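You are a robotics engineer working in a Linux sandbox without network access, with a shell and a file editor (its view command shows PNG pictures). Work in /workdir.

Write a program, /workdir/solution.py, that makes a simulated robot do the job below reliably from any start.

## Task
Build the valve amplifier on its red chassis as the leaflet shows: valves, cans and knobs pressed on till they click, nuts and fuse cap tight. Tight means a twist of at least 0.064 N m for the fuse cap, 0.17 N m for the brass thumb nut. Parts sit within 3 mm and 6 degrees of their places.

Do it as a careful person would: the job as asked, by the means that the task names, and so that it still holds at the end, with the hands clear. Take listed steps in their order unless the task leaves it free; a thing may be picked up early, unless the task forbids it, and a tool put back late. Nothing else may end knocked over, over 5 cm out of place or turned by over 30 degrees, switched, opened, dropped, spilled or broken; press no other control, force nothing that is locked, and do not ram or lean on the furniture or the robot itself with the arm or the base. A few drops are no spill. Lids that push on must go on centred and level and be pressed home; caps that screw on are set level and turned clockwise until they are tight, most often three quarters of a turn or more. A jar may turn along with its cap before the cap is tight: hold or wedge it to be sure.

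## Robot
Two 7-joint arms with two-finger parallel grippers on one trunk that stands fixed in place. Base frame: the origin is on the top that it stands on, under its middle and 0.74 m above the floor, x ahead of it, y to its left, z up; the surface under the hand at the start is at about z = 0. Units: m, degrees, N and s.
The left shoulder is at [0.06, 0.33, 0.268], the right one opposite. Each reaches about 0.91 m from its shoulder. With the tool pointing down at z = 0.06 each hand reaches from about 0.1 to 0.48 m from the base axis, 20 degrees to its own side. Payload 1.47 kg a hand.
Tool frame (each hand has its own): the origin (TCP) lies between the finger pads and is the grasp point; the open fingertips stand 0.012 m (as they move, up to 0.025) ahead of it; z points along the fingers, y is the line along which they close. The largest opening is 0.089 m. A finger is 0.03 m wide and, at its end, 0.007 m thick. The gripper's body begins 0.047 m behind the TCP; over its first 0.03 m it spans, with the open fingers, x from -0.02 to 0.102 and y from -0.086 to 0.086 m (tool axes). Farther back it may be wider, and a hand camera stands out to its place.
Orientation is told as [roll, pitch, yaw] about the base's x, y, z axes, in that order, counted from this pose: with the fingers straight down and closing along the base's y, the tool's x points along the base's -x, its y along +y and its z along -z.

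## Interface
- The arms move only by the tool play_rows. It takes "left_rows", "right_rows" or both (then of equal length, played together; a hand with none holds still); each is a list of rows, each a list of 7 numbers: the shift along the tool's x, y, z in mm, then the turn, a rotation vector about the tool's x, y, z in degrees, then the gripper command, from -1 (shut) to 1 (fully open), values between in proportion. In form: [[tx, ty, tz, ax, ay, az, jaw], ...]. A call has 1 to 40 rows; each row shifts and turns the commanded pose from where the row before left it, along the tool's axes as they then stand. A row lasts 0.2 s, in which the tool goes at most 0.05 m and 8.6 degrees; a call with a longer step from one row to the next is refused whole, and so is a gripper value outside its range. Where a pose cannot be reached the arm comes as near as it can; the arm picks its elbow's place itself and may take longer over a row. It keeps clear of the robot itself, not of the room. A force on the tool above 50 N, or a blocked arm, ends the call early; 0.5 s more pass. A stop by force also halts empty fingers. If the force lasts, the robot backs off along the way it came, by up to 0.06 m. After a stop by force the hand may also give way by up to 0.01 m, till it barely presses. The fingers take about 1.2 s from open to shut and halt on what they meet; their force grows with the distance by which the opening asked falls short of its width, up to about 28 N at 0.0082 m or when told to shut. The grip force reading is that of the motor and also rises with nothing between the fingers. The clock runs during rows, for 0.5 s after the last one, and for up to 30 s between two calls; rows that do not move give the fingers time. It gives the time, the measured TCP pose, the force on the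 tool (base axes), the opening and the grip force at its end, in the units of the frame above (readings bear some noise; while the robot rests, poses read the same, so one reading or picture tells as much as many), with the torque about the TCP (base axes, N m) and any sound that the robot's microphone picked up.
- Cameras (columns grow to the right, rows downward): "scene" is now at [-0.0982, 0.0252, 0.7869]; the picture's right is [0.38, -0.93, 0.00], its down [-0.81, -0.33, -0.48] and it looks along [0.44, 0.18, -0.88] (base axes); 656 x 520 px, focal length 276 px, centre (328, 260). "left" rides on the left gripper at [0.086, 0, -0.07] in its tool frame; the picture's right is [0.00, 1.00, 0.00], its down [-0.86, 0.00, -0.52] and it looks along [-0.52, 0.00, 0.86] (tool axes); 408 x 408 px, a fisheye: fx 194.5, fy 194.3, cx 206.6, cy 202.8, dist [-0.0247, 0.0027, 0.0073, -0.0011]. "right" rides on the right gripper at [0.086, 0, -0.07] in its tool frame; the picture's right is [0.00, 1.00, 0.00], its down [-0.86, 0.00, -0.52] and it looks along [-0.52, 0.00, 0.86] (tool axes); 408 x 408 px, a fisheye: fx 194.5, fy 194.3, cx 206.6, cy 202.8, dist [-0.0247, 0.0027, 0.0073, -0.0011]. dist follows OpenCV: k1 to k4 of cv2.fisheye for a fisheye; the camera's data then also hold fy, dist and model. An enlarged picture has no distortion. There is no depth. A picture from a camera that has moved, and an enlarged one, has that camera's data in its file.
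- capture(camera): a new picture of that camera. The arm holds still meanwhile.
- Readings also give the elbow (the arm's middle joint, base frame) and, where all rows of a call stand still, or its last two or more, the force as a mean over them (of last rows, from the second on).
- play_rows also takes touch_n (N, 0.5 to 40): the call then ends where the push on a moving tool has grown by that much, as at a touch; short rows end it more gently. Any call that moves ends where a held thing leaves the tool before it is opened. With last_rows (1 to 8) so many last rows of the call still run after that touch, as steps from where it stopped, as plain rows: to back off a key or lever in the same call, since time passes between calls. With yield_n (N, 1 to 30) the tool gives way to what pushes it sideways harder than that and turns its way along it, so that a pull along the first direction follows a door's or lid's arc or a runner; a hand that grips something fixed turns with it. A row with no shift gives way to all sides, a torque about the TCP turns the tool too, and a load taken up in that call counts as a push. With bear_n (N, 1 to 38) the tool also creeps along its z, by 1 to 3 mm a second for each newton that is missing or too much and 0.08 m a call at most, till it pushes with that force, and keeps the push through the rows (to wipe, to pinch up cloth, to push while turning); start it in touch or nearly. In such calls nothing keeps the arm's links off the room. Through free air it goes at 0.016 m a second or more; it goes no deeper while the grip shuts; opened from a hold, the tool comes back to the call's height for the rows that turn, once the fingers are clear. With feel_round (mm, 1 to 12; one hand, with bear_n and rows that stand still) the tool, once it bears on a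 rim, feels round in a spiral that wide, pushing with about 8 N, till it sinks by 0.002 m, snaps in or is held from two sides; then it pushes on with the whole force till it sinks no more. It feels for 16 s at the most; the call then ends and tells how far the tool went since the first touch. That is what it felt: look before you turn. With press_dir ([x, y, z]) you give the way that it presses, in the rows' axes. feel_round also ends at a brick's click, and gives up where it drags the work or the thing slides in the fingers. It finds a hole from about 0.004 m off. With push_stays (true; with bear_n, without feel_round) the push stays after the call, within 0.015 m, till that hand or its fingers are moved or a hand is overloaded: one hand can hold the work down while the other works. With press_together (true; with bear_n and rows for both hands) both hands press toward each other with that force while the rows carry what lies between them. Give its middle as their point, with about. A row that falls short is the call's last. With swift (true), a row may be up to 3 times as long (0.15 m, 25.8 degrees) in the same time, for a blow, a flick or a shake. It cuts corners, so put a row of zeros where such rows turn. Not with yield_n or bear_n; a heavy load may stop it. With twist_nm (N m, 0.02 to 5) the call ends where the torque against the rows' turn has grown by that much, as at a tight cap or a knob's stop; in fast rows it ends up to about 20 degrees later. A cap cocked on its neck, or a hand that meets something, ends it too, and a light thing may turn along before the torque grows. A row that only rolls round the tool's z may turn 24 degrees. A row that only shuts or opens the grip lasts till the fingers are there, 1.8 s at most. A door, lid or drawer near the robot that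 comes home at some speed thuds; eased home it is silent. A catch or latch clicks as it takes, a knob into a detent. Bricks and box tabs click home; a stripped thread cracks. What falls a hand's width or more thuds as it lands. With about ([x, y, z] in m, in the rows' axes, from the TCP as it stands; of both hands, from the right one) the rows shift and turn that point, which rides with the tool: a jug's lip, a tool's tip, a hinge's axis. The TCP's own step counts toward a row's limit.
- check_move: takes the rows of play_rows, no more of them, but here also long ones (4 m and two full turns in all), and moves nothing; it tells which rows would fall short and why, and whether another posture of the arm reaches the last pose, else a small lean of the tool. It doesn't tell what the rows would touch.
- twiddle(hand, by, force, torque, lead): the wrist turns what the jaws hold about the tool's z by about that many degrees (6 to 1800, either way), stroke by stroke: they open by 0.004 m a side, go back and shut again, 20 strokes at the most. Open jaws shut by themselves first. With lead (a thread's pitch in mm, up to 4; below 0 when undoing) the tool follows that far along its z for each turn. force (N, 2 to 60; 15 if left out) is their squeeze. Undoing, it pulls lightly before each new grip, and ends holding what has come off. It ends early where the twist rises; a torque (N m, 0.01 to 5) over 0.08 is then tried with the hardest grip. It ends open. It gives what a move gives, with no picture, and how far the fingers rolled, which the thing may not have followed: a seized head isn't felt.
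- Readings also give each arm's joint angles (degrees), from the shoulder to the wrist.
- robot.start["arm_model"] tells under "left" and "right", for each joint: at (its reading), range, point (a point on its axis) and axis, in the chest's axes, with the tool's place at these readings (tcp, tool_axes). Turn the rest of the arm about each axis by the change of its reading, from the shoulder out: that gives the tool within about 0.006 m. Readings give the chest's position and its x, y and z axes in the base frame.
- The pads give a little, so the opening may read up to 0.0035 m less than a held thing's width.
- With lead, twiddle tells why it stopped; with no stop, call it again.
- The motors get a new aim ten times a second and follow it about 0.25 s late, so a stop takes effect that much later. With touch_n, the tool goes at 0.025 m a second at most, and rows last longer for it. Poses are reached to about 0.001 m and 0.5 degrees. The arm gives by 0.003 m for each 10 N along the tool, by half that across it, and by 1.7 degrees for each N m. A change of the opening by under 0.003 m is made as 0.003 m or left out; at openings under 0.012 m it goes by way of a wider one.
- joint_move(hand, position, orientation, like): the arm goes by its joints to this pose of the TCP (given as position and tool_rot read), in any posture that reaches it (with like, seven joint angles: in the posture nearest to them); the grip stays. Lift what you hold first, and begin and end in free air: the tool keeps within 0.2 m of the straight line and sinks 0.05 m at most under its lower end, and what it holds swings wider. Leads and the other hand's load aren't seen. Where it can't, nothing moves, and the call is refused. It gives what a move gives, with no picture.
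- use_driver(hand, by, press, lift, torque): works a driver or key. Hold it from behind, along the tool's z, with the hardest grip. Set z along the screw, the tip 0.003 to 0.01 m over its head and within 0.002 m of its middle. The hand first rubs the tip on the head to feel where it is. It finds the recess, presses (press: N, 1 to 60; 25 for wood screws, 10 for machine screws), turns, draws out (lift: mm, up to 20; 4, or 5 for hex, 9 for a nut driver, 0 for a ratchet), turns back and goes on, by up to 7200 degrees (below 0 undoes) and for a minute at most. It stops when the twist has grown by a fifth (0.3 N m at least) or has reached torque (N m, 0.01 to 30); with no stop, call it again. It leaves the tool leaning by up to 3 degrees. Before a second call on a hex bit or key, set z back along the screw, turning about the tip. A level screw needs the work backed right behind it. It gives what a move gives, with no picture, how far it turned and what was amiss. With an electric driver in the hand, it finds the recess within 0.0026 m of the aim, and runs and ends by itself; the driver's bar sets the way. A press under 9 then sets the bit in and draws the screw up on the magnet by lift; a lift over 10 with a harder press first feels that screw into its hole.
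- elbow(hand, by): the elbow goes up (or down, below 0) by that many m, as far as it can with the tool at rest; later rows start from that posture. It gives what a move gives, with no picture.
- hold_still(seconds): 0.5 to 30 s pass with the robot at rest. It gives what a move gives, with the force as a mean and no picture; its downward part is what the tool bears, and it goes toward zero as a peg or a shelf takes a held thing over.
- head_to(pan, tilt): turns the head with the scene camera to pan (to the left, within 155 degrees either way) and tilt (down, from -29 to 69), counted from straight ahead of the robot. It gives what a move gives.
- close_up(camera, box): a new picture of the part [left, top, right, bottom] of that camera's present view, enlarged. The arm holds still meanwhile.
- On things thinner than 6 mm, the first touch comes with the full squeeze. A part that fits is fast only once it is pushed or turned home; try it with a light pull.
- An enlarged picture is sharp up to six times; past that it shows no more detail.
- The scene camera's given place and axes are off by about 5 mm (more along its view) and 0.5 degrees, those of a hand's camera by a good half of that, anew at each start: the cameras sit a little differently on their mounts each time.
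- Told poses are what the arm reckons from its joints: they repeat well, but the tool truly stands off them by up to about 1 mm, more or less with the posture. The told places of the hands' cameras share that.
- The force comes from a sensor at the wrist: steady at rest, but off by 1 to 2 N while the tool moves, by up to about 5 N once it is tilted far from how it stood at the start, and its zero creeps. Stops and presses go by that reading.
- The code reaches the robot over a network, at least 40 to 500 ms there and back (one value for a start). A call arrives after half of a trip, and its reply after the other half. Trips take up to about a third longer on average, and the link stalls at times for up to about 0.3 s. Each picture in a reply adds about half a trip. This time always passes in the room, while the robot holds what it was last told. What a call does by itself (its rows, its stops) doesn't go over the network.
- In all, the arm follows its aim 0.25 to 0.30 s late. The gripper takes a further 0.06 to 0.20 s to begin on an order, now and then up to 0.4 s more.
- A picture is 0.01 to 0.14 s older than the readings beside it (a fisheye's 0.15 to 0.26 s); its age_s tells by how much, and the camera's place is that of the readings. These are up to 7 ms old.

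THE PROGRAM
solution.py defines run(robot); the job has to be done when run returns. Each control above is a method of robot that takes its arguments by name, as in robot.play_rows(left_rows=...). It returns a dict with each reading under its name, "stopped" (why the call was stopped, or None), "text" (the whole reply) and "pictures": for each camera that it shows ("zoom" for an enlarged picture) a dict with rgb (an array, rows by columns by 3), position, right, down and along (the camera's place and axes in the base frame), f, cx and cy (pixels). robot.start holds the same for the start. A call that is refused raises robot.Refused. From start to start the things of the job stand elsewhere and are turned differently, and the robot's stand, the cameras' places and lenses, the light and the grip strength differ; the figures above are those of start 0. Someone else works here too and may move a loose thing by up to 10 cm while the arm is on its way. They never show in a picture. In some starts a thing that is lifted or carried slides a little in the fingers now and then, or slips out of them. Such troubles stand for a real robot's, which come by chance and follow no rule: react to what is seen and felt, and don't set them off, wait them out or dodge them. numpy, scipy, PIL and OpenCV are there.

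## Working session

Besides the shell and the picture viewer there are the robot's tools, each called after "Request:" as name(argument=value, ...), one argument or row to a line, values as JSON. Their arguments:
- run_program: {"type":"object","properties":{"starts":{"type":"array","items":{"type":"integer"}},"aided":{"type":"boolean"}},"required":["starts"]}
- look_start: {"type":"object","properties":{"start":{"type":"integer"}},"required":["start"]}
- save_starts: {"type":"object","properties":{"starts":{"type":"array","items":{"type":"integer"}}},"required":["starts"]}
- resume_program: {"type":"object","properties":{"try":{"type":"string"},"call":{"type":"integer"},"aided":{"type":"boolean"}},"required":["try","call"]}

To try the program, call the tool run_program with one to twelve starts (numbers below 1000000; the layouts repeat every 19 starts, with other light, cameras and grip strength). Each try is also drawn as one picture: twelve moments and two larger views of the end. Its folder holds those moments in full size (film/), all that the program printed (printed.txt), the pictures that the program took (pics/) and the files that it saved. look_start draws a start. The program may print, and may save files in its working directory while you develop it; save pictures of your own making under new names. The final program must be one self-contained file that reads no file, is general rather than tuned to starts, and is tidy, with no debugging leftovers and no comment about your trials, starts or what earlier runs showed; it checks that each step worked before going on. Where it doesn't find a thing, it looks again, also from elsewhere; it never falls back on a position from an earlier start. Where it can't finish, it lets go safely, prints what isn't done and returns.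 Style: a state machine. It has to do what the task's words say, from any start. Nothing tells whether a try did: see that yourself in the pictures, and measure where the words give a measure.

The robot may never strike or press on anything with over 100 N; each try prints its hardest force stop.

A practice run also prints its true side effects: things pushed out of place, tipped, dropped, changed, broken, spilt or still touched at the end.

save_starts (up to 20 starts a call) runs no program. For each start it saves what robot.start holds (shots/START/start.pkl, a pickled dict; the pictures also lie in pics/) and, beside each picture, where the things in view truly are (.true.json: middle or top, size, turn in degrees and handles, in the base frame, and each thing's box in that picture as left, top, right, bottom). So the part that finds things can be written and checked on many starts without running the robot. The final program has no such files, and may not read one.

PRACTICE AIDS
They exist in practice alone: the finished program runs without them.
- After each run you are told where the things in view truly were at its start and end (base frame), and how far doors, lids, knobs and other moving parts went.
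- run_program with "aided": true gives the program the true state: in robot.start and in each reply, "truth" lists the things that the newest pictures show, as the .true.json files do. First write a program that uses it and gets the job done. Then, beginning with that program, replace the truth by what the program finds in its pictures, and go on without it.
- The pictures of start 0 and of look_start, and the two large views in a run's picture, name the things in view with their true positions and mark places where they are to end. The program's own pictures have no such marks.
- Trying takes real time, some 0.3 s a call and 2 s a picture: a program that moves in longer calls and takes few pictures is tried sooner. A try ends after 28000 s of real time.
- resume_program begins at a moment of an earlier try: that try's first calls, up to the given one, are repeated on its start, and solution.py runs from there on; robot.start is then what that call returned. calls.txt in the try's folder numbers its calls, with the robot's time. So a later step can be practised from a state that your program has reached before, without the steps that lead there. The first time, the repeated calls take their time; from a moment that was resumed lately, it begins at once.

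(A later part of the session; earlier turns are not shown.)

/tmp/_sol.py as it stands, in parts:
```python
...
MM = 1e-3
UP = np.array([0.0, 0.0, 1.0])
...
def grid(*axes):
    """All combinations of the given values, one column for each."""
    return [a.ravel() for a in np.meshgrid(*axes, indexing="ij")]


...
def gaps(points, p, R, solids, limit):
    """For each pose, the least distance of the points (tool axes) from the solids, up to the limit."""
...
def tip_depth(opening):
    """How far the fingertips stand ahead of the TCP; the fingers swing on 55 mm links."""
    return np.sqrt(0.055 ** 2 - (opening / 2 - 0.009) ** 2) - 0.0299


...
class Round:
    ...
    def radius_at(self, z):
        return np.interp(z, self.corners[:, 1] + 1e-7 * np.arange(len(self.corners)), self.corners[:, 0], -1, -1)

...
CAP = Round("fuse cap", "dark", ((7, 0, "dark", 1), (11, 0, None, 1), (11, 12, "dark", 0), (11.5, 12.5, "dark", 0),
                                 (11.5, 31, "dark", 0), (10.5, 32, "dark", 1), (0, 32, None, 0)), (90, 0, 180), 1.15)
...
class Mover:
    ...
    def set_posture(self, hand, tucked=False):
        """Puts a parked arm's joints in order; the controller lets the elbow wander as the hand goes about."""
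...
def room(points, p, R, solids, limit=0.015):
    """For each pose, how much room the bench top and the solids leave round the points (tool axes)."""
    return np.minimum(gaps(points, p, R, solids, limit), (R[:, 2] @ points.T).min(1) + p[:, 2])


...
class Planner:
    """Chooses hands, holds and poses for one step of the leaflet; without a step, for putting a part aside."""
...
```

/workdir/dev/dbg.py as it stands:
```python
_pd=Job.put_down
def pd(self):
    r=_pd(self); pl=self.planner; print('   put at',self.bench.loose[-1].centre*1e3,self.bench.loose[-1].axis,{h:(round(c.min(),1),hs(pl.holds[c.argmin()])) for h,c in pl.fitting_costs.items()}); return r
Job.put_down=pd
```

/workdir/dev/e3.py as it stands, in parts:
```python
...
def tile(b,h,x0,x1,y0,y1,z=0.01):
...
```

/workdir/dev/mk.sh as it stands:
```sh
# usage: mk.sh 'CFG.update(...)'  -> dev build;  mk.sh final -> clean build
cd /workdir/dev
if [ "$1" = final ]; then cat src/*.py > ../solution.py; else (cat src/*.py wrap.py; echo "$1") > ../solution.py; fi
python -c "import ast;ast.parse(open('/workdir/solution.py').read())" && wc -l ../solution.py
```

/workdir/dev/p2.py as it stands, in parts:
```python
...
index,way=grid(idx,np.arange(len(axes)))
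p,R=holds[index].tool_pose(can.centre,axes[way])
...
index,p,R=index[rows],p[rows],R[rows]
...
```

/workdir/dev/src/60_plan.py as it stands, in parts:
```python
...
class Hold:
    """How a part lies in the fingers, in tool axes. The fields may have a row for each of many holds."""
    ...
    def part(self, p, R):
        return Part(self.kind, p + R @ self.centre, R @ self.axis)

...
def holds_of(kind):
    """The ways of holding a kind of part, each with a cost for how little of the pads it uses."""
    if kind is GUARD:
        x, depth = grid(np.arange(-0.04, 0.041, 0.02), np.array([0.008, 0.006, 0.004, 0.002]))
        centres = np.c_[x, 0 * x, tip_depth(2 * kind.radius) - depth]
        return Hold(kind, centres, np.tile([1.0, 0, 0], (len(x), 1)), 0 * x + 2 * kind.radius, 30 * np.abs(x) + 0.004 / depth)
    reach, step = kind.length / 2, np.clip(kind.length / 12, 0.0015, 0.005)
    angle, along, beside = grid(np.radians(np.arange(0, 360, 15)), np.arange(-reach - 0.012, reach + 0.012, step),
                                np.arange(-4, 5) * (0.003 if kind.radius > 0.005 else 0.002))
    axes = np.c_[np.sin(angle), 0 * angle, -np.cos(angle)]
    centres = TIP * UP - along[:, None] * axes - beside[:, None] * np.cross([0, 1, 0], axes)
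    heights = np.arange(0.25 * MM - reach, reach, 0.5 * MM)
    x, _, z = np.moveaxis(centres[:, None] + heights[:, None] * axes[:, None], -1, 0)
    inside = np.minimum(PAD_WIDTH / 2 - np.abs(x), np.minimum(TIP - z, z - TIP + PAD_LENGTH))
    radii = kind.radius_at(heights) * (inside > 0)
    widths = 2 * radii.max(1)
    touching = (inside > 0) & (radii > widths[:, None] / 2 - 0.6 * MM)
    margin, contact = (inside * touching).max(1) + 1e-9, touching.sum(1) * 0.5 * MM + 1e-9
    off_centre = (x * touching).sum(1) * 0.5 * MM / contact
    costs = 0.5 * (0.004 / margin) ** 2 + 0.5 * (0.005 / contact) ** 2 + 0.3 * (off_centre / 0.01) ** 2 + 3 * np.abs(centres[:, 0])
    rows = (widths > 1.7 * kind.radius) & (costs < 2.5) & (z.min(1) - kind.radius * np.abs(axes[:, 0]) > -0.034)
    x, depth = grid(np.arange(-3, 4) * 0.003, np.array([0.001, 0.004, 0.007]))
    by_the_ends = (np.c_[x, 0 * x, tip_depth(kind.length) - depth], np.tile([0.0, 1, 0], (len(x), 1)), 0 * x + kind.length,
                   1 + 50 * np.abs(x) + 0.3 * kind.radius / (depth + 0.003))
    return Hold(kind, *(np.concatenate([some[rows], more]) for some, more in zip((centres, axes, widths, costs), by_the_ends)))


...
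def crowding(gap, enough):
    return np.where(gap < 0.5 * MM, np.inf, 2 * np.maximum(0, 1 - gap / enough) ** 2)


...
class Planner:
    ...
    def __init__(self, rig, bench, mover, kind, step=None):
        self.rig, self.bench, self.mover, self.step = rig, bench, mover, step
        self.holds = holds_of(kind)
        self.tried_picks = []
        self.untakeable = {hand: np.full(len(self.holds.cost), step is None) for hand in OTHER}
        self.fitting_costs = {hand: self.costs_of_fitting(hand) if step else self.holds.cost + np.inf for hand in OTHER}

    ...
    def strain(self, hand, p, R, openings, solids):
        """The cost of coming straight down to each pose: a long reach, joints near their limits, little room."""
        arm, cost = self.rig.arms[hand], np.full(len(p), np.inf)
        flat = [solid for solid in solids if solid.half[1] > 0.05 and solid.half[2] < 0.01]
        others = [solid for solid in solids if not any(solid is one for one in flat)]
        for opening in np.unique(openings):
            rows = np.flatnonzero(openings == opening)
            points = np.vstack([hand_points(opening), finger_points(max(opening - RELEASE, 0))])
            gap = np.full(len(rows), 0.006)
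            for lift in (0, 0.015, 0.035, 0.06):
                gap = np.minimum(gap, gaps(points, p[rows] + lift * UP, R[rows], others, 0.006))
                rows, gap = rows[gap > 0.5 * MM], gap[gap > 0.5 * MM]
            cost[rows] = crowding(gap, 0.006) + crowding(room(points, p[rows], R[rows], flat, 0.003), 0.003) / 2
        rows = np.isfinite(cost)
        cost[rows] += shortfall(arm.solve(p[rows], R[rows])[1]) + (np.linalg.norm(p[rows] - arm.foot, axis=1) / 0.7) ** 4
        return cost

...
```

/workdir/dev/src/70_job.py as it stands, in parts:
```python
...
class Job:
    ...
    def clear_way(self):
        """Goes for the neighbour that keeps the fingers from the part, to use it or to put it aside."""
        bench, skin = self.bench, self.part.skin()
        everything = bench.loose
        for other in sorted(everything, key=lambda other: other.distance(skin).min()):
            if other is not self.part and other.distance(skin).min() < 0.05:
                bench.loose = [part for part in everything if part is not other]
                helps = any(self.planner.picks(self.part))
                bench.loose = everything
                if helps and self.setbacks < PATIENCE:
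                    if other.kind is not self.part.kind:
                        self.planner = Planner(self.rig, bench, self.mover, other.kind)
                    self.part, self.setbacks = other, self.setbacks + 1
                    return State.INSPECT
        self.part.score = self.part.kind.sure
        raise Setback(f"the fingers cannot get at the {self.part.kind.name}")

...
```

```bash
cd /workdir/dev; python - <<'E'
import re
f='src/60_plan.py'; s=open(f).read()
old=s[s.index("    x, depth = grid(np.arange(-3, 4) * 0.003, np.array([0.001, 0.004, 0.007]))"):s.index("    return Hold(kind, *(np.concatenate([some[rows], more])")]
new='''    depths, flat = np.arange(-5, 8, 3) * MM, kind.radius_at([0.3 * MM - reach, reach - 0.3 * MM]).min()
    x, depth = grid(np.arange(-3, 4) * 0.003, depths[(depths > 0) | (flat + depths > 0.008)])
    by_the_ends = (np.c_[x, 0 * x, tip_depth(kind.length) - depth], np.tile([0.0, 1, 0], (len(x), 1)), 0 * x + kind.length,
                   1 + 50 * np.abs(x) + 80 * kind.radius * np.exp(-depth / 0.006))
'''
s=s.replace(old,new)
s=s.replace('''        self.tried_picks = []
''','''        self.tried_picks = []
        self.leeway = 0.0   # how far the fingers may seem to cut into things, once there has been no other way
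''')
s=s.replace('''            gap = np.full(len(rows), 0.006)
            for lift in (0, 0.015, 0.035, 0.06):
                gap = np.minimum(gap, gaps(points, p[rows] + lift * UP, R[rows], others, 0.006))
                rows, gap = rows[gap > 0.5 * MM], gap[gap > 0.5 * MM]
            cost[rows] = crowding(gap, 0.006) + crowding(room(points, p[rows], R[rows], flat, 0.003), 0.003) / 2
''','''            gap = np.full(len(rows), 0.006)
            for lift in (0, 0.015, 0.035, 0.06):
                gap = np.minimum(gap, gaps(points, p[rows] + lift * UP, R[rows], others, 0.006) + self.leeway)
                rows, gap = rows[gap > 0.5 * MM], gap[gap > 0.5 * MM]
            cost[rows] = crowding(gap, 0.006) + crowding(room(points, p[rows], R[rows], flat, 0.003) + self.leeway, 0.003) / 2
''')
open(f,'w').write(s)
f='src/70_job.py'; s=open(f).read()
s=s.replace('''        self.part.score = self.part.kind.sure
        raise''','''        self.part.score, self.planner.leeway = self.part.kind.sure, min(self.planner.leeway + MM, 0.003)
        raise''')
open(f,'w').write(s)
E
python p2.py 2>&1 | tail -26 | head -12; V=1 python sim.py 100 2>&1 | tail -17
```

```text
[('left', array([0., 1., 0.]), np.float64(0.079))]
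[-9.  -0.  25.3] [-0.05, -0.76, -0.64] [-0.07, -0.64, 0.77] 2.9 [299.5 493.9   4.5] -7 13.6
[-9.  -0.  22.3] [-0.05, -0.76, -0.64] [-0.07, -0.64, 0.77] 2.3 [299.5 493.9   4.5] -7 12.5
[-6.  -0.  25.3] [-0.03, -0.64, -0.77] [-0.08, -0.76, 0.64] 2.3 [299.5 493.9   4.5] -3 13.4
[-9.  -0.  25.3] [-0.03, -0.64, -0.77] [-0.08, -0.76, 0.64] 2.2 [274.4 224.   22.5] -2 13.6
[-9.  -0.  19.3] [-0.05, -0.76, -0.64] [-0.07, -0.64, 0.77] 1.2 [274.4 224.   22.5] -7 11.9
[-6.  -0.  25.3] [-0.05, -0.76, -0.64] [-0.07, -0.64, 0.77] 0.6 [299.5 493.9   4.5] -7 13.4
[-3.  -0.  25.3] [-0.03, -0.64, -0.77] [-0.08, -0.76, 0.64] 0.3 [299.5 493.9   4.5] -3 13.3
[-9.  -0.  22.3] [-0.03, -0.64, -0.77] [-0.08, -0.76, 0.64] 0.3 [274.4 224.   22.5] -2 12.5
[ 3.   0.  22.3] [0.01, -0.18, -0.98] [-0.09, -0.98, 0.17] 0.1 [270.  342.1 144. ] 6 12.2
[-6.  -0.  22.3] [-0.05, -0.76, -0.64] [-0.07, -0.64, 0.77] 0.1 [299.5 493.9   4.5] -7 12.4
[ 3.   0.  19.3] [0.01, -0.18, -0.98] [-0.09, -0.98, 0.17] 0.0 [299.5 493.9   4.5] 6 11.6
100 rectifier  pick R phi-105[-42,-3] lean17 | pass_over phi0[2,39] | fit lean0 | t=48 cpu=3
100 first power valve  pick L phi0[-4,33] lean0 | fit lean0 | t=81 cpu=5
100 second power valve  pick R phi0[1,38] lean0 | fit lean0 | t=112 cpu=8
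100 first small valve  pick L phi-90[-22,8] lean1 | pass_over phi-0[11,48] | fit lean0 | t=161 cpu=12
100 second small valve  pick L phi-90[-36,-6] lean4 | pass_over phi-0[2,39] | fit lean0 | t=210 cpu=16
100 first can  pick L phi-90[-34,-4] lean0 | pass_over phi-0[6,43] | fit lean0 | t=261 cpu=21
100 second can  pick | clear_way | pick L phi-45[-8,39] lean45 | put_down | pick L end lean30 | put_down | pick R phi-90[-24,6] lean0 | pass_over phi-0[16,53] | fit lean0 | t=365 cpu=50
100 guard  pick R phi90[-15,15] lean0 | fit lean0 | t=396 cpu=51
100 first nut  pick L phi-15[-5,39] lean15 | fit lean15 | tighten L 260 lean0 | t=535 cpu=57
100 second nut  pick R phi0[-4,33] lean0 | fit lean0 | tighten L 260 lean0 | t=670 cpu=62
100 fuse  pick R phi0[4,41] lean0 | fit lean0 | t=699 cpu=67
100 fuse cap  pick R phi-90[-35,-5] lean2 | pass_over phi0[1,38] | fit lean0 | tighten L 40 lean0 | t=940 cpu=74
100 middle knob  pick R phi0[-7,30] lean0 | fit lean0 | t=973 cpu=79
100 left knob  pick L phi-45[-10,37] lean45 | fit lean45 | t=1013 cpu=84
100 right knob  pick L phi-30[-8,39] lean0 | fit lean30 | t=1044 cpu=90
The amplifier is built.
100 t=1048 calls=475 cpu=90 
```

```bash
cd /workdir/dev; sed -n 125,260p src/10_robot.py; cat src/55_eyes.py; cat wrap.py
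```

```text
        self.cameras = {hand: Camera(start["pictures"][hand], *self.pose(hand)) for hand in OTHER}

    def pose(self, hand):
        turn = Rotation.from_euler("xyz", self.reading[hand + "_tool_rot"], degrees=True).as_matrix()
        return np.array(self.reading[hand + "_position"]), turn * [-1, 1, -1]

    def opening(self, hand):
        return self.reading[hand + "_grip_width"]

    def force(self, hand):
        return np.array(self.reading[hand + "_ft_force"])

    def torque(self, hand):
        return np.array(self.reading[hand + "_wrist_torque"])

    def joints(self, hand):
        return np.array(self.reading[hand + "_joint angles"])

    def told(self, words):
        return words in self.reading["text"]

    def call(self, name, **arguments):
        try:
            reply = getattr(self.robot, name)(**arguments)
        except self.robot.Refused as refusal:
            raise Setback(f"{name} was refused: {refusal}") from refusal
        if "left_position" in reply:
            self.reading = reply
        return reply

    def row(self, hand, shift=(0, 0, 0), turn=(0, 0, 0)):
        jaw = np.clip(2 * self.jaws[hand] / FULL_OPENING - 1, -1, 1)
        return [float(v) for v in (*np.divide(shift, MM), *turn, jaw)]

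    def rows(self, hand, poses):
        return [self.row(hand, (p1 - p0) @ R0, rotation_vector(R0.T @ R1))
                for (p0, R0), (p1, R1) in itertools.pairwise([self.pose(hand), *poses])]

    def play(self, rows, **options):
        """Plays each hand's rows together; tells why they were stopped, if they were."""
        count = max(map(len, rows.values()))
        rows = {hand: some + [self.row(hand)] * (count - len(some)) for hand, some in rows.items()}
        for first in range(0, count, 40):
            self.call("play_rows", **{hand + "_rows": some[first:first + 40] for hand, some in rows.items()}, **options)
            if self.reading["stopped"]:
                break
        return self.reading["stopped"]

    def follow(self, paths, **options):
        return self.play({hand: self.rows(hand, poses) for hand, poses in paths.items()}, **options)

    def reaches(self, paths):
        """Asks the controller whether the hands can go through these poses without meeting the robot."""
        count = max(map(len, paths.values()))
        keep = np.unique(np.linspace(count - 1, 0, min(count, 40)).round().astype(int))
        rows = {hand + "_rows": self.rows(hand, [poses[min(i, len(poses) - 1)] for i in keep])
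                for hand, poses in paths.items()}
        return "fall short" not in self.call("check_move", **rows)["text"]

    def move(self, hand, p, R=None, step=0.03, **options):
        """Goes in a straight line; tells why it was stopped, if it was."""
        start = self.pose(hand)
        return self.follow({hand: line(start, (p, start[1] if R is None else R), step, 8)}, **options)

    def shift(self, hand, by, **options):
        return self.move(hand, self.pose(hand)[0] + by, **options)

    def grip(self, hand, opening):
        self.jaws[hand] = opening
        self.play({hand: [self.row(hand)]})
        return self.opening(hand)

    def photograph(self, hand, points):
        """An enlarged picture that takes in the points."""
        camera = self.cameras[hand]
        return self.call("close_up", camera=hand, box=camera.box_round(points, *self.pose(hand)))["pictures"]["zoom"]


def line(start, end, step, turn):
    """Poses from one to another in steps of at most the given length and angle."""
    (p0, R0), (p1, R1) = start, end
    vector = rotation_vector(R1 @ R0.T)
    count = int(max(np.linalg.norm(p1 - p0) / step, np.linalg.norm(vector) / turn)) + 1
    return [(p0 + (p1 - p0) * k / count, rotation(vector * k / count) @ R0) for k in range(1, count + 1)]


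class Camera:
    """A hand camera: its fisheye lens, its told place on the tool, the error found in that place,
    and the tones in which it sees the bench top."""

    def __init__(self, picture, p, R):
        self.lens = np.array([[picture["f"], 0, picture["cx"]], [0, picture["fy"], picture["cy"]], [0, 0, 1]])
        self.distortion = np.array(picture["dist"], float)
        self.size = picture["rgb"].shape[0]
        self.place = (picture["position"] - p) @ R
        self.axes = R.T @ picture_axes(picture)
        self.error = np.zeros(6)
        self.wood = np.array([5.05, 0.43, 0.0])

    def box_round(self, points, p, R):
        rays = ((points - p) @ R - self.place) @ self.axes
        rays[:, 2] = np.maximum(rays[:, 2], 0.01)
        pixels = cv2.fisheye.projectPoints(rays[None], np.zeros(3), np.zeros(3), self.lens, self.distortion)[0][0]
        pixels = np.clip(pixels, 0, self.size)
        half = max(np.ptp(pixels, axis=0).max(), self.size / 6) / 2
        middle = np.clip((pixels.min(0) + pixels.max(0)) / 2, half, self.size - half)
        return [float(v) for v in np.clip([*(middle - half), *(middle + half)], 0, self.size)]


def picture_axes(picture):
    return frame(picture["along"], picture["right"])


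def true_place(picture, error):
    axes = picture_axes(picture)
    return picture["position"] + axes @ error[:3], axes @ rotation(error[3:])


def project(picture, error, points):
    eye, axes = true_place(picture, error)
    rays = (points - eye) @ axes
    return picture["f"] * rays[..., :2] / np.maximum(rays[..., 2:], 1e-3) + [picture["cx"] - 0.5, picture["cy"] - 0.5]


def on_level(picture, error, pixel, z):
    """Where the ray through a pixel meets the given height."""
    eye, axes = true_place(picture, error)
    ray = axes @ np.r_[(pixel - [picture["cx"] - 0.5, picture["cy"] - 0.5]) / picture["f"], 1]
    return eye + ray * (z - eye[2]) / ray[2]


# ---------------------------------------------------------------------------------------------- looking round

SIDES = (np.array([0.25, -0.12, 0]), np.array([0.29, 0.5, 0]))
MIDDLE = np.array([0.28, 0.22, 0])
OUTSKIRTS = (np.array([0.25, -0.45, 0]), np.array([0.28, 0.8, 0]), np.array([0.1, 0.0, 0]))


def corners(middle, half):
    return middle + half * np.array([[-1, -1, 0], [-1, 1, 0], [1, -1, 0], [1, 1, 0]])


def nearer_hand(point):
    return "left" if point[1] > 0.17 else "right"


class Eyes:
    """Keeps the picture of the bench up to date by looking at it with the hand cameras."""

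    def __init__(self, rig, bench, mover):
        self.rig, self.bench, self.mover = rig, bench, mover

    def view(self, hand, middle, half, on_deck=False):
        """A view of a level square, less what the robot, the leaflet and the amplifier hide of it."""
        rig, bench = self.rig, self.bench
        tiles = corners(middle, half / 2) if half > 0.15 else [middle]
        pictures = [rig.photograph(hand, corners(tile, half / np.sqrt(len(tiles)) + 0.005)) for tile in tiles]
        view = View(pictures, rig.cameras[hand], middle, half, np.clip(half / 200, 0.0003, 0.0007))
        for points in (*np.split(finger_points(rig.opening(hand)), 2), BODY_POINTS[BODY_POINTS[:, 0] < 0.04]):
            view.hide(placed(points, *rig.pose(hand)))
        arms = rig.arms[hand].links(rig.joints(hand))[:2] + rig.arms[OTHER[hand]].links(rig.joints(OTHER[hand]))
        for solid in bench.tall_solids() + [replace(link, half=link.half * [0.8, 0.8, 1]) for link in arms]:
            points = solid.surface(0.02)
            view.hide(points if solid is bench.leaflet else points[points[:, 2] > (DECK + (1 if on_deck else -1)) * MM])
        return view

    def views(self, middle, half, azimuth, slant, distance, on_deck=False):
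        """Two views of a level square from opposite sides."""
        hand, views = nearer_hand(middle), []
        marks = np.vstack([middle, corners(middle, 0.6 * half)])
        if (self.rig.pose(hand)[0] - middle) @ heading(azimuth) < 0:
            azimuth += 180
        for side in (azimuth, azimuth + 180):
            self.mover.look_at(hand, marks, side, slant, distance, side if half > 0.15 else None)
            views.append(self.view(hand, middle, half, on_deck))
        if half > 0.15:
            self.rig.cameras[hand].wood = np.mean([view.wood for view in views], 0)
        return views

    def survey(self, middle, half, kinds, azimuth=0, on_deck=False):
        """Finds the parts of these kinds on a square of the bench, or of the chassis's deck."""
        views = self.views(middle, half, azimuth, 16 if half > 0.15 else 24, max(2 * half, 0.27), on_deck)
        if half > 0.15 and not on_deck:
            self.bench.note_boards(Patch(views, middle, half))
        self.bench.note_parts(self.bench.patch(views, middle, half, on_deck), kinds)

    def inspect(self, part):
        """A close look at both ends of a part. Gives the part as it is seen then, or None if it is not there."""
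        half, on_deck = part.kind.length / 2 + 0.025, self.bench.on_deck(part.centre)
        across_arm = bearing(part.centre - self.rig.arms[nearer_hand(part.centre)].foot) + 90
        azimuth = bearing(part.axis) if abs(part.axis[2]) < 0.8 and part.kind is not GUARD else across_arm
        views = self.views(part.centre, min(half, 0.15), azimuth, 28, max(0.22, 2 * half), on_deck)
        patch = self.bench.patch(views, part.centre, half, on_deck)
        return self.bench.note_again(part, map(patch.settled, patch.candidates(part.kind, [part])))

    def find_chassis(self):
        """Looks for the red chassis from high up, and for the leaflet behind it; its dials tell how it is turned."""
        rig, bench = self.rig, self.bench
        bench.lost = True
        for middle, azimuth in itertools.product((MIDDLE, *SIDES), (180, 90)):
            hand = next((who for who in OTHER if len(self.mover.load[who])), "left" if middle[1] > 0.3 else "right")
            self.mover.look_at(hand, corners(middle, 0.1), azimuth, 15, 0.475, azimuth)
            ahead = middle + [0.05, 0, 0]
            view = View([rig.photograph(hand, corners(ahead + 0.04 * UP, 0.21))], rig.cameras[hand], ahead, 0.36, 0.001)
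            bench.leaflet = bench.leaflet or find_leaflet(view)
            if bench.leaflet:
                view.hide(bench.leaflet.surface(0.05))
            for _, (x, y, _), yaw in Patch([view], middle, 0.2).rectangles("red", 0.27, 0.17, DECK * MM)[:2]:
                guess = Chassis(x, y, yaw)
                if len(self.mover.load[hand]):
                    self.face_dials(hand, guess)
                sighting = self.sighting(hand, guess, np.arange(-6, 7, 2))
                if len(sighting[2]) >= 2:
                    chassis, miss = fit_chassis(guess, [sighting], rig.cameras, False)
                    if miss < 0.002:
                        bench.chassis, bench.lost = chassis, False
                        return sighting
        raise Setback("the chassis was not found")

    def sighting(self, hand, chassis, turns=(0,)):
        picture = self.rig.photograph(hand, chassis.dial_strip())
        return hand, picture, find_dials(picture, self.rig.cameras[hand].error, chassis, turns)

    def face_dials(self, hand, chassis):
        self.mover.look_at(hand, chassis.dial_marks(), chassis.yaw - 90, 12, 0.26, strict=16, field=40)

    def calibrate(self, hand, sightings):
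        """Sees the dials from three sides, which tells where the camera truly sits on the hand."""
        marks = self.bench.chassis.dial_marks()
        outward = bearing(marks.mean(0) - self.rig.arms[hand].foot)
        for turn, slant, distance in ((-100, 5, 0.25), (0, 18, 0.33), (100, 5, 0.25)):
            self.mover.look_at(hand, marks, outward + turn, slant, distance, outward + turn)
            sightings.append(self.sighting(hand, self.bench.chassis))
        if sum(len(dials) for _, _, dials in sightings[-3:]) < 6:
            raise Setback("the dials did not show")
        self.bench.chassis, miss = fit_chassis(self.bench.chassis, sightings, self.rig.cameras, True)
        if miss > 0.003:
            raise Setback("the chassis was moved while it was being measured")

    def check_chassis(self, hand):
        """Takes a new look at the dials, as the chassis stands loose."""
        bench = self.bench
        for _ in range(2):
            self.face_dials(hand, bench.chassis)
            sighting = self.sighting(hand, bench.chassis, (0, -2, 2))
            if len(sighting[2]) >= 2:
                seen, miss = fit_chassis(bench.chassis, [sighting], self.rig.cameras, False)
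                if miss < 0.001:
                    bench.chassis, bench.lost = bench.chassis.updated(seen), False
                    return
            self.find_chassis()
        raise Setback("the dials did not show")

    def check_hold(self, hand, hold):
        """How the part lies in the fingers now, as the hand's own camera sees it; it may have slid or tipped."""
        (p, R), camera, kind = self.rig.pose(hand), self.rig.cameras[hand], hold.kind
        centre, eye = p + R @ hold.centre, p + R @ camera.place
        if self.bench.hides(centre, eye):
            return hold
        half, axes = min(kind.length / 2 + kind.radius / 2, 0.045) + 0.012, frame(eye - centre, R[:, 1])
        view = View([self.rig.photograph(hand, corners(0, half) @ axes.T + centre)], camera, centre, half, half / 200, axes)
        changes = np.zeros((1, 3))
        for blur, step, counts, keep in ((1, 1, (8, 6, 3), 8), (0.5, 0.4, (2, 2, 2), 3), (0.3, 0.15, (2, 2, 2), 1)):
            around = np.stack(grid(*(np.arange(-count, count + 1) for count in counts)), 1) * step * [1.4, 1.4, 4]
            changes = (changes[:, None] + around).reshape(-1, 3)
            tried = hold.slipped(changes)
            scores = agreement(kind, p + tried.centre @ R.T, tried.axis @ R.T, [view], blur * MM, 0) - hold.toll(changes)
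            changes = changes[np.argsort(-scores)[:keep]]
        return hold.slipped(changes[0]) if scores.max() > 0.26 and marked(changes[0]) else hold


# ---- development wrapper
import pickle as _pk, time as _tm, traceback as _tb, sys as _sys
np.set_printoptions(precision=1,suppress=True,linewidth=250)
CFG={}
class _Stop(BaseException): pass
class _W:
    def __init__(s,robot):
        s._r=robot; s.start=robot.start; s.Refused=robot.Refused; s.n=0; s.f=open('log.txt','w'); s.t=0; s.rec=[]; s.truth=[]; s.tag=''; s.line=''; s.bad=0; s.turned=0
    def note(s,*a): print(f'   [{s.n}]',*a,file=s.f,flush=True)
    def __getattr__(s,name):
        def f(**kw):
            try: r=getattr(s._r,name)(**kw)
            except s._r.Refused as e: s.note('REFUSED',name,e); raise
            s.n+=1
            hs=[h for h in('left','right') if h+'_rows' in kw or kw.get('hand')==h]
            a={k:(len(v) if k.endswith('rows') and not isinstance(v,int) else np.round(v,2).tolist() if not isinstance(v,(str,bool)) else v) for k,v in kw.items() if k!='box'}
            ex=[l[:330].split('; the commanded')[0] for l in r['text'].split('\n') if not l.startswith(('left_','right_','time','chest','head pan','left joints','right joints'))]
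            o=''
            if 'left_position' in r:
                s.t=r['time']
                for h in hs: o+=f" {h[0].upper()} {(np.array(r[h+'_position'])*1000).round(1).tolist()} {r[h+'_tool_rot']} F{r[h+'_ft_force']} T{r[h+'_wrist_torque']} w{r[h+'_grip_width']*1000:.1f}/{r[h+'_grip_force']} q{np.round(r[h+'_joint angles']).astype(int).tolist()}"
            if name=='close_up':
                s.truth=r.get('truth',[]); j=s.job; h=kw['camera']
                s.rec.append(dict(n=s.n,tag=s.tag,hand=h,pic=r['pictures']['zoom'],pose=j.rig.pose(h),opening=j.rig.opening(h),truth=s.truth,error=j.rig.cameras[h].error,wood=j.rig.cameras[h].wood,
                    hold=j.hold and (j.hold.kind.name,j.hold.centre,j.hold.axis,j.hold.width),part=j.part and (j.part.kind.name,j.part.centre,j.part.axis),step=j.to_do and j.to_do[0].name))
            for w in('leant','out of reach','thud','crack'):
                if w in r['text'] and name!='check_move': s.line+=f' !{w}@{s.n}'
            print(s.n,f'{s.t:.1f}',name,' '.join(f'{k}={v}' for k,v in a.items()),o.replace(', ',','),*(ex if name!='close_up' else []),file=s.f,flush=True)
            if s.t>CFG.get('tmax',1500): raise _Stop()
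            return r
        return f
_KEY={'rectifier':'rectifier','power valve':'power','small valve':'small','screening can':'screening can','fuse cap':'fuse cap','knob':'knob','thumb nut':'nut','fuse':'fuse','valve guard':'guard'}
def _true(part):
    T=[t for t in DEV.truth if _KEY[part.kind.name] in t['name'] and 'board' not in t['name'] and (part.kind is not FUSE or t['name']=='fuse')]
    if not T: return ''
    t=min(T,key=lambda t:np.linalg.norm(t['centre']-part.centre)); return f" err{(part.centre-t['centre'])*1e3} tilt {angle_between(part.axis,UP):.0f}/{t['tilt']}"
def _hs(h): return 'end' if abs(h.axis[1])>.5 else f'phi{np.degrees(np.arctan2(h.axis[0],-h.axis[2])):.0f}[{h.pad_span()[0]*1e3:.0f},{h.pad_span()[1]*1e3:.0f}]x{h.centre[0]*1e3:.0f}'
def _tag(name,after=None):
    f=getattr(Eyes,name)
    def w(self,*a,**k):
        old=DEV.tag; DEV.tag=name
        try: r=f(self,*a,**k)
        finally: DEV.tag=old
        if after: after(self,r,*a)
        return r
    setattr(Eyes,name,w)
def _ch(self,r,*a):
    c=self.bench.chassis; t=[t for t in DEV.truth if 'chassis' in t['name']]
    DEV.note('CHASSIS',f'{c.x*1e3:.1f} {c.y*1e3:.1f} {wrap(c.yaw):.2f}',t and (t[0]['centre'],t[0]['yaw']),[(h,k.error*[1e3,1e3,1e3,1,1,1]) for h,k in self.rig.cameras.items()] if len(a)==2 else '')
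_tag('inspect',lambda s,r,p: DEV.note('INSPECT',p.kind.name,p.centre*1e3,'->',r and f'{r.centre*1e3} {np.round(r.axis,2).tolist()} s{r.score:.2f}'+_true(r)))
_tag('check_hold',lambda s,r,h,hold: DEV.note('HOLD',_hs(hold),_true(hold.part(*s.rig.pose(h))),'->',_hs(r),_true(r.part(*s.rig.pose(h)))))
_tag('survey',lambda s,r,*a: DEV.note('SURVEY',[(p.kind.name,np.round(p.centre*1e3).astype(int).tolist(),round(float(p.score),2)) for p in s.bench.loose]))
for _n in('check_chassis','calibrate','find_chassis'): _tag(_n,_ch)
def _state(name):
    f=getattr(Job,name)
    def w(self):
        DEV.job=self; t=_tm.process_time(); n=len(self.to_do); nm=n and self.to_do[0].name; DEV.note('==',name.upper(),self.to_do[0].name if self.to_do else '')
        try: nxt=f(self)
        except Setback as e:
            DEV.note('SETBACK',e); DEV.line+=f' X{name}@{DEV.n}'; DEV.bad+=1
            if DEV.bad>CFG.get('bad',99): print(e); raise _Stop()
            raise
        o=''
        if name in('pick','pass_over') and self.hold: o=f' {self.hand[0].upper()} {_hs(self.hold)}'; DEV.note(o)
        if name in('put_down','clear_way','search'): DEV.line+=' '+name
        DEV.note(f'cpu {_tm.process_time()-t:.1f}')
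        if len(self.to_do)<n:
            if DEV.line: print(f'{nm} t={DEV.t:.0f}{DEV.line}')
            DEV.line=''
        if name=='survey' and 'steps' in CFG:
            k=CFG['steps']; k=k(self) if callable(k) else k; self.to_do=[LEAFLET[i] for i in k]; self.bench.fitted=[LEAFLET[i] for i in CFG.get('virtual',[])]
        return nxt
    setattr(Job,name,w)
for _s in list(State)[:-1]: _state(_s.name.lower())
_wu=Job.winds_up
def _winds(self,hold,angle,twist):
    r=_wu(self,hold,angle,twist); DEV.note('WINDS',r,f'{self.twist(hold)-twist+self.planner.step.twist:.2f} after {DEV.turned:.0f}'); 
    if r: DEV.line+=f' tight{self.twist(hold)-twist+self.planner.step.twist:.2f}@{DEV.turned:.0f}'; DEV.turned=0
    return r
Job.winds_up=_winds
_sb=Job.swing_back
def _swb(self,*a):
    r=_sb(self,*a); DEV.turned+=r[1]; return r
Job.swing_back=_swb
_run=run
def run(robot):
    global DEV
    DEV=_W(robot); t0=_tm.time()
    try: _run(DEV)
    except _Stop: print('dev stop')
    except Exception: print(_tb.format_exc()[-900:])
    print(f'end t={DEV.t:.0f} calls={DEV.n} real={_tm.time()-t0:.0f} cpu={_tm.process_time():.0f}',DEV.line)
    if CFG.get('rec',1): _pk.dump(DEV.rec,open('rec.pkl','wb'))
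```

```bash
cd /workdir
bash dev/mk.sh 'CFG.update(bad=16,tmax=2600)'; df -h /workdir | tail -1; du -sh runs
```

```text
2313 ../solution.py
/dev/vda        252G  4.7G   77G   6% /
3.2G	runs
```

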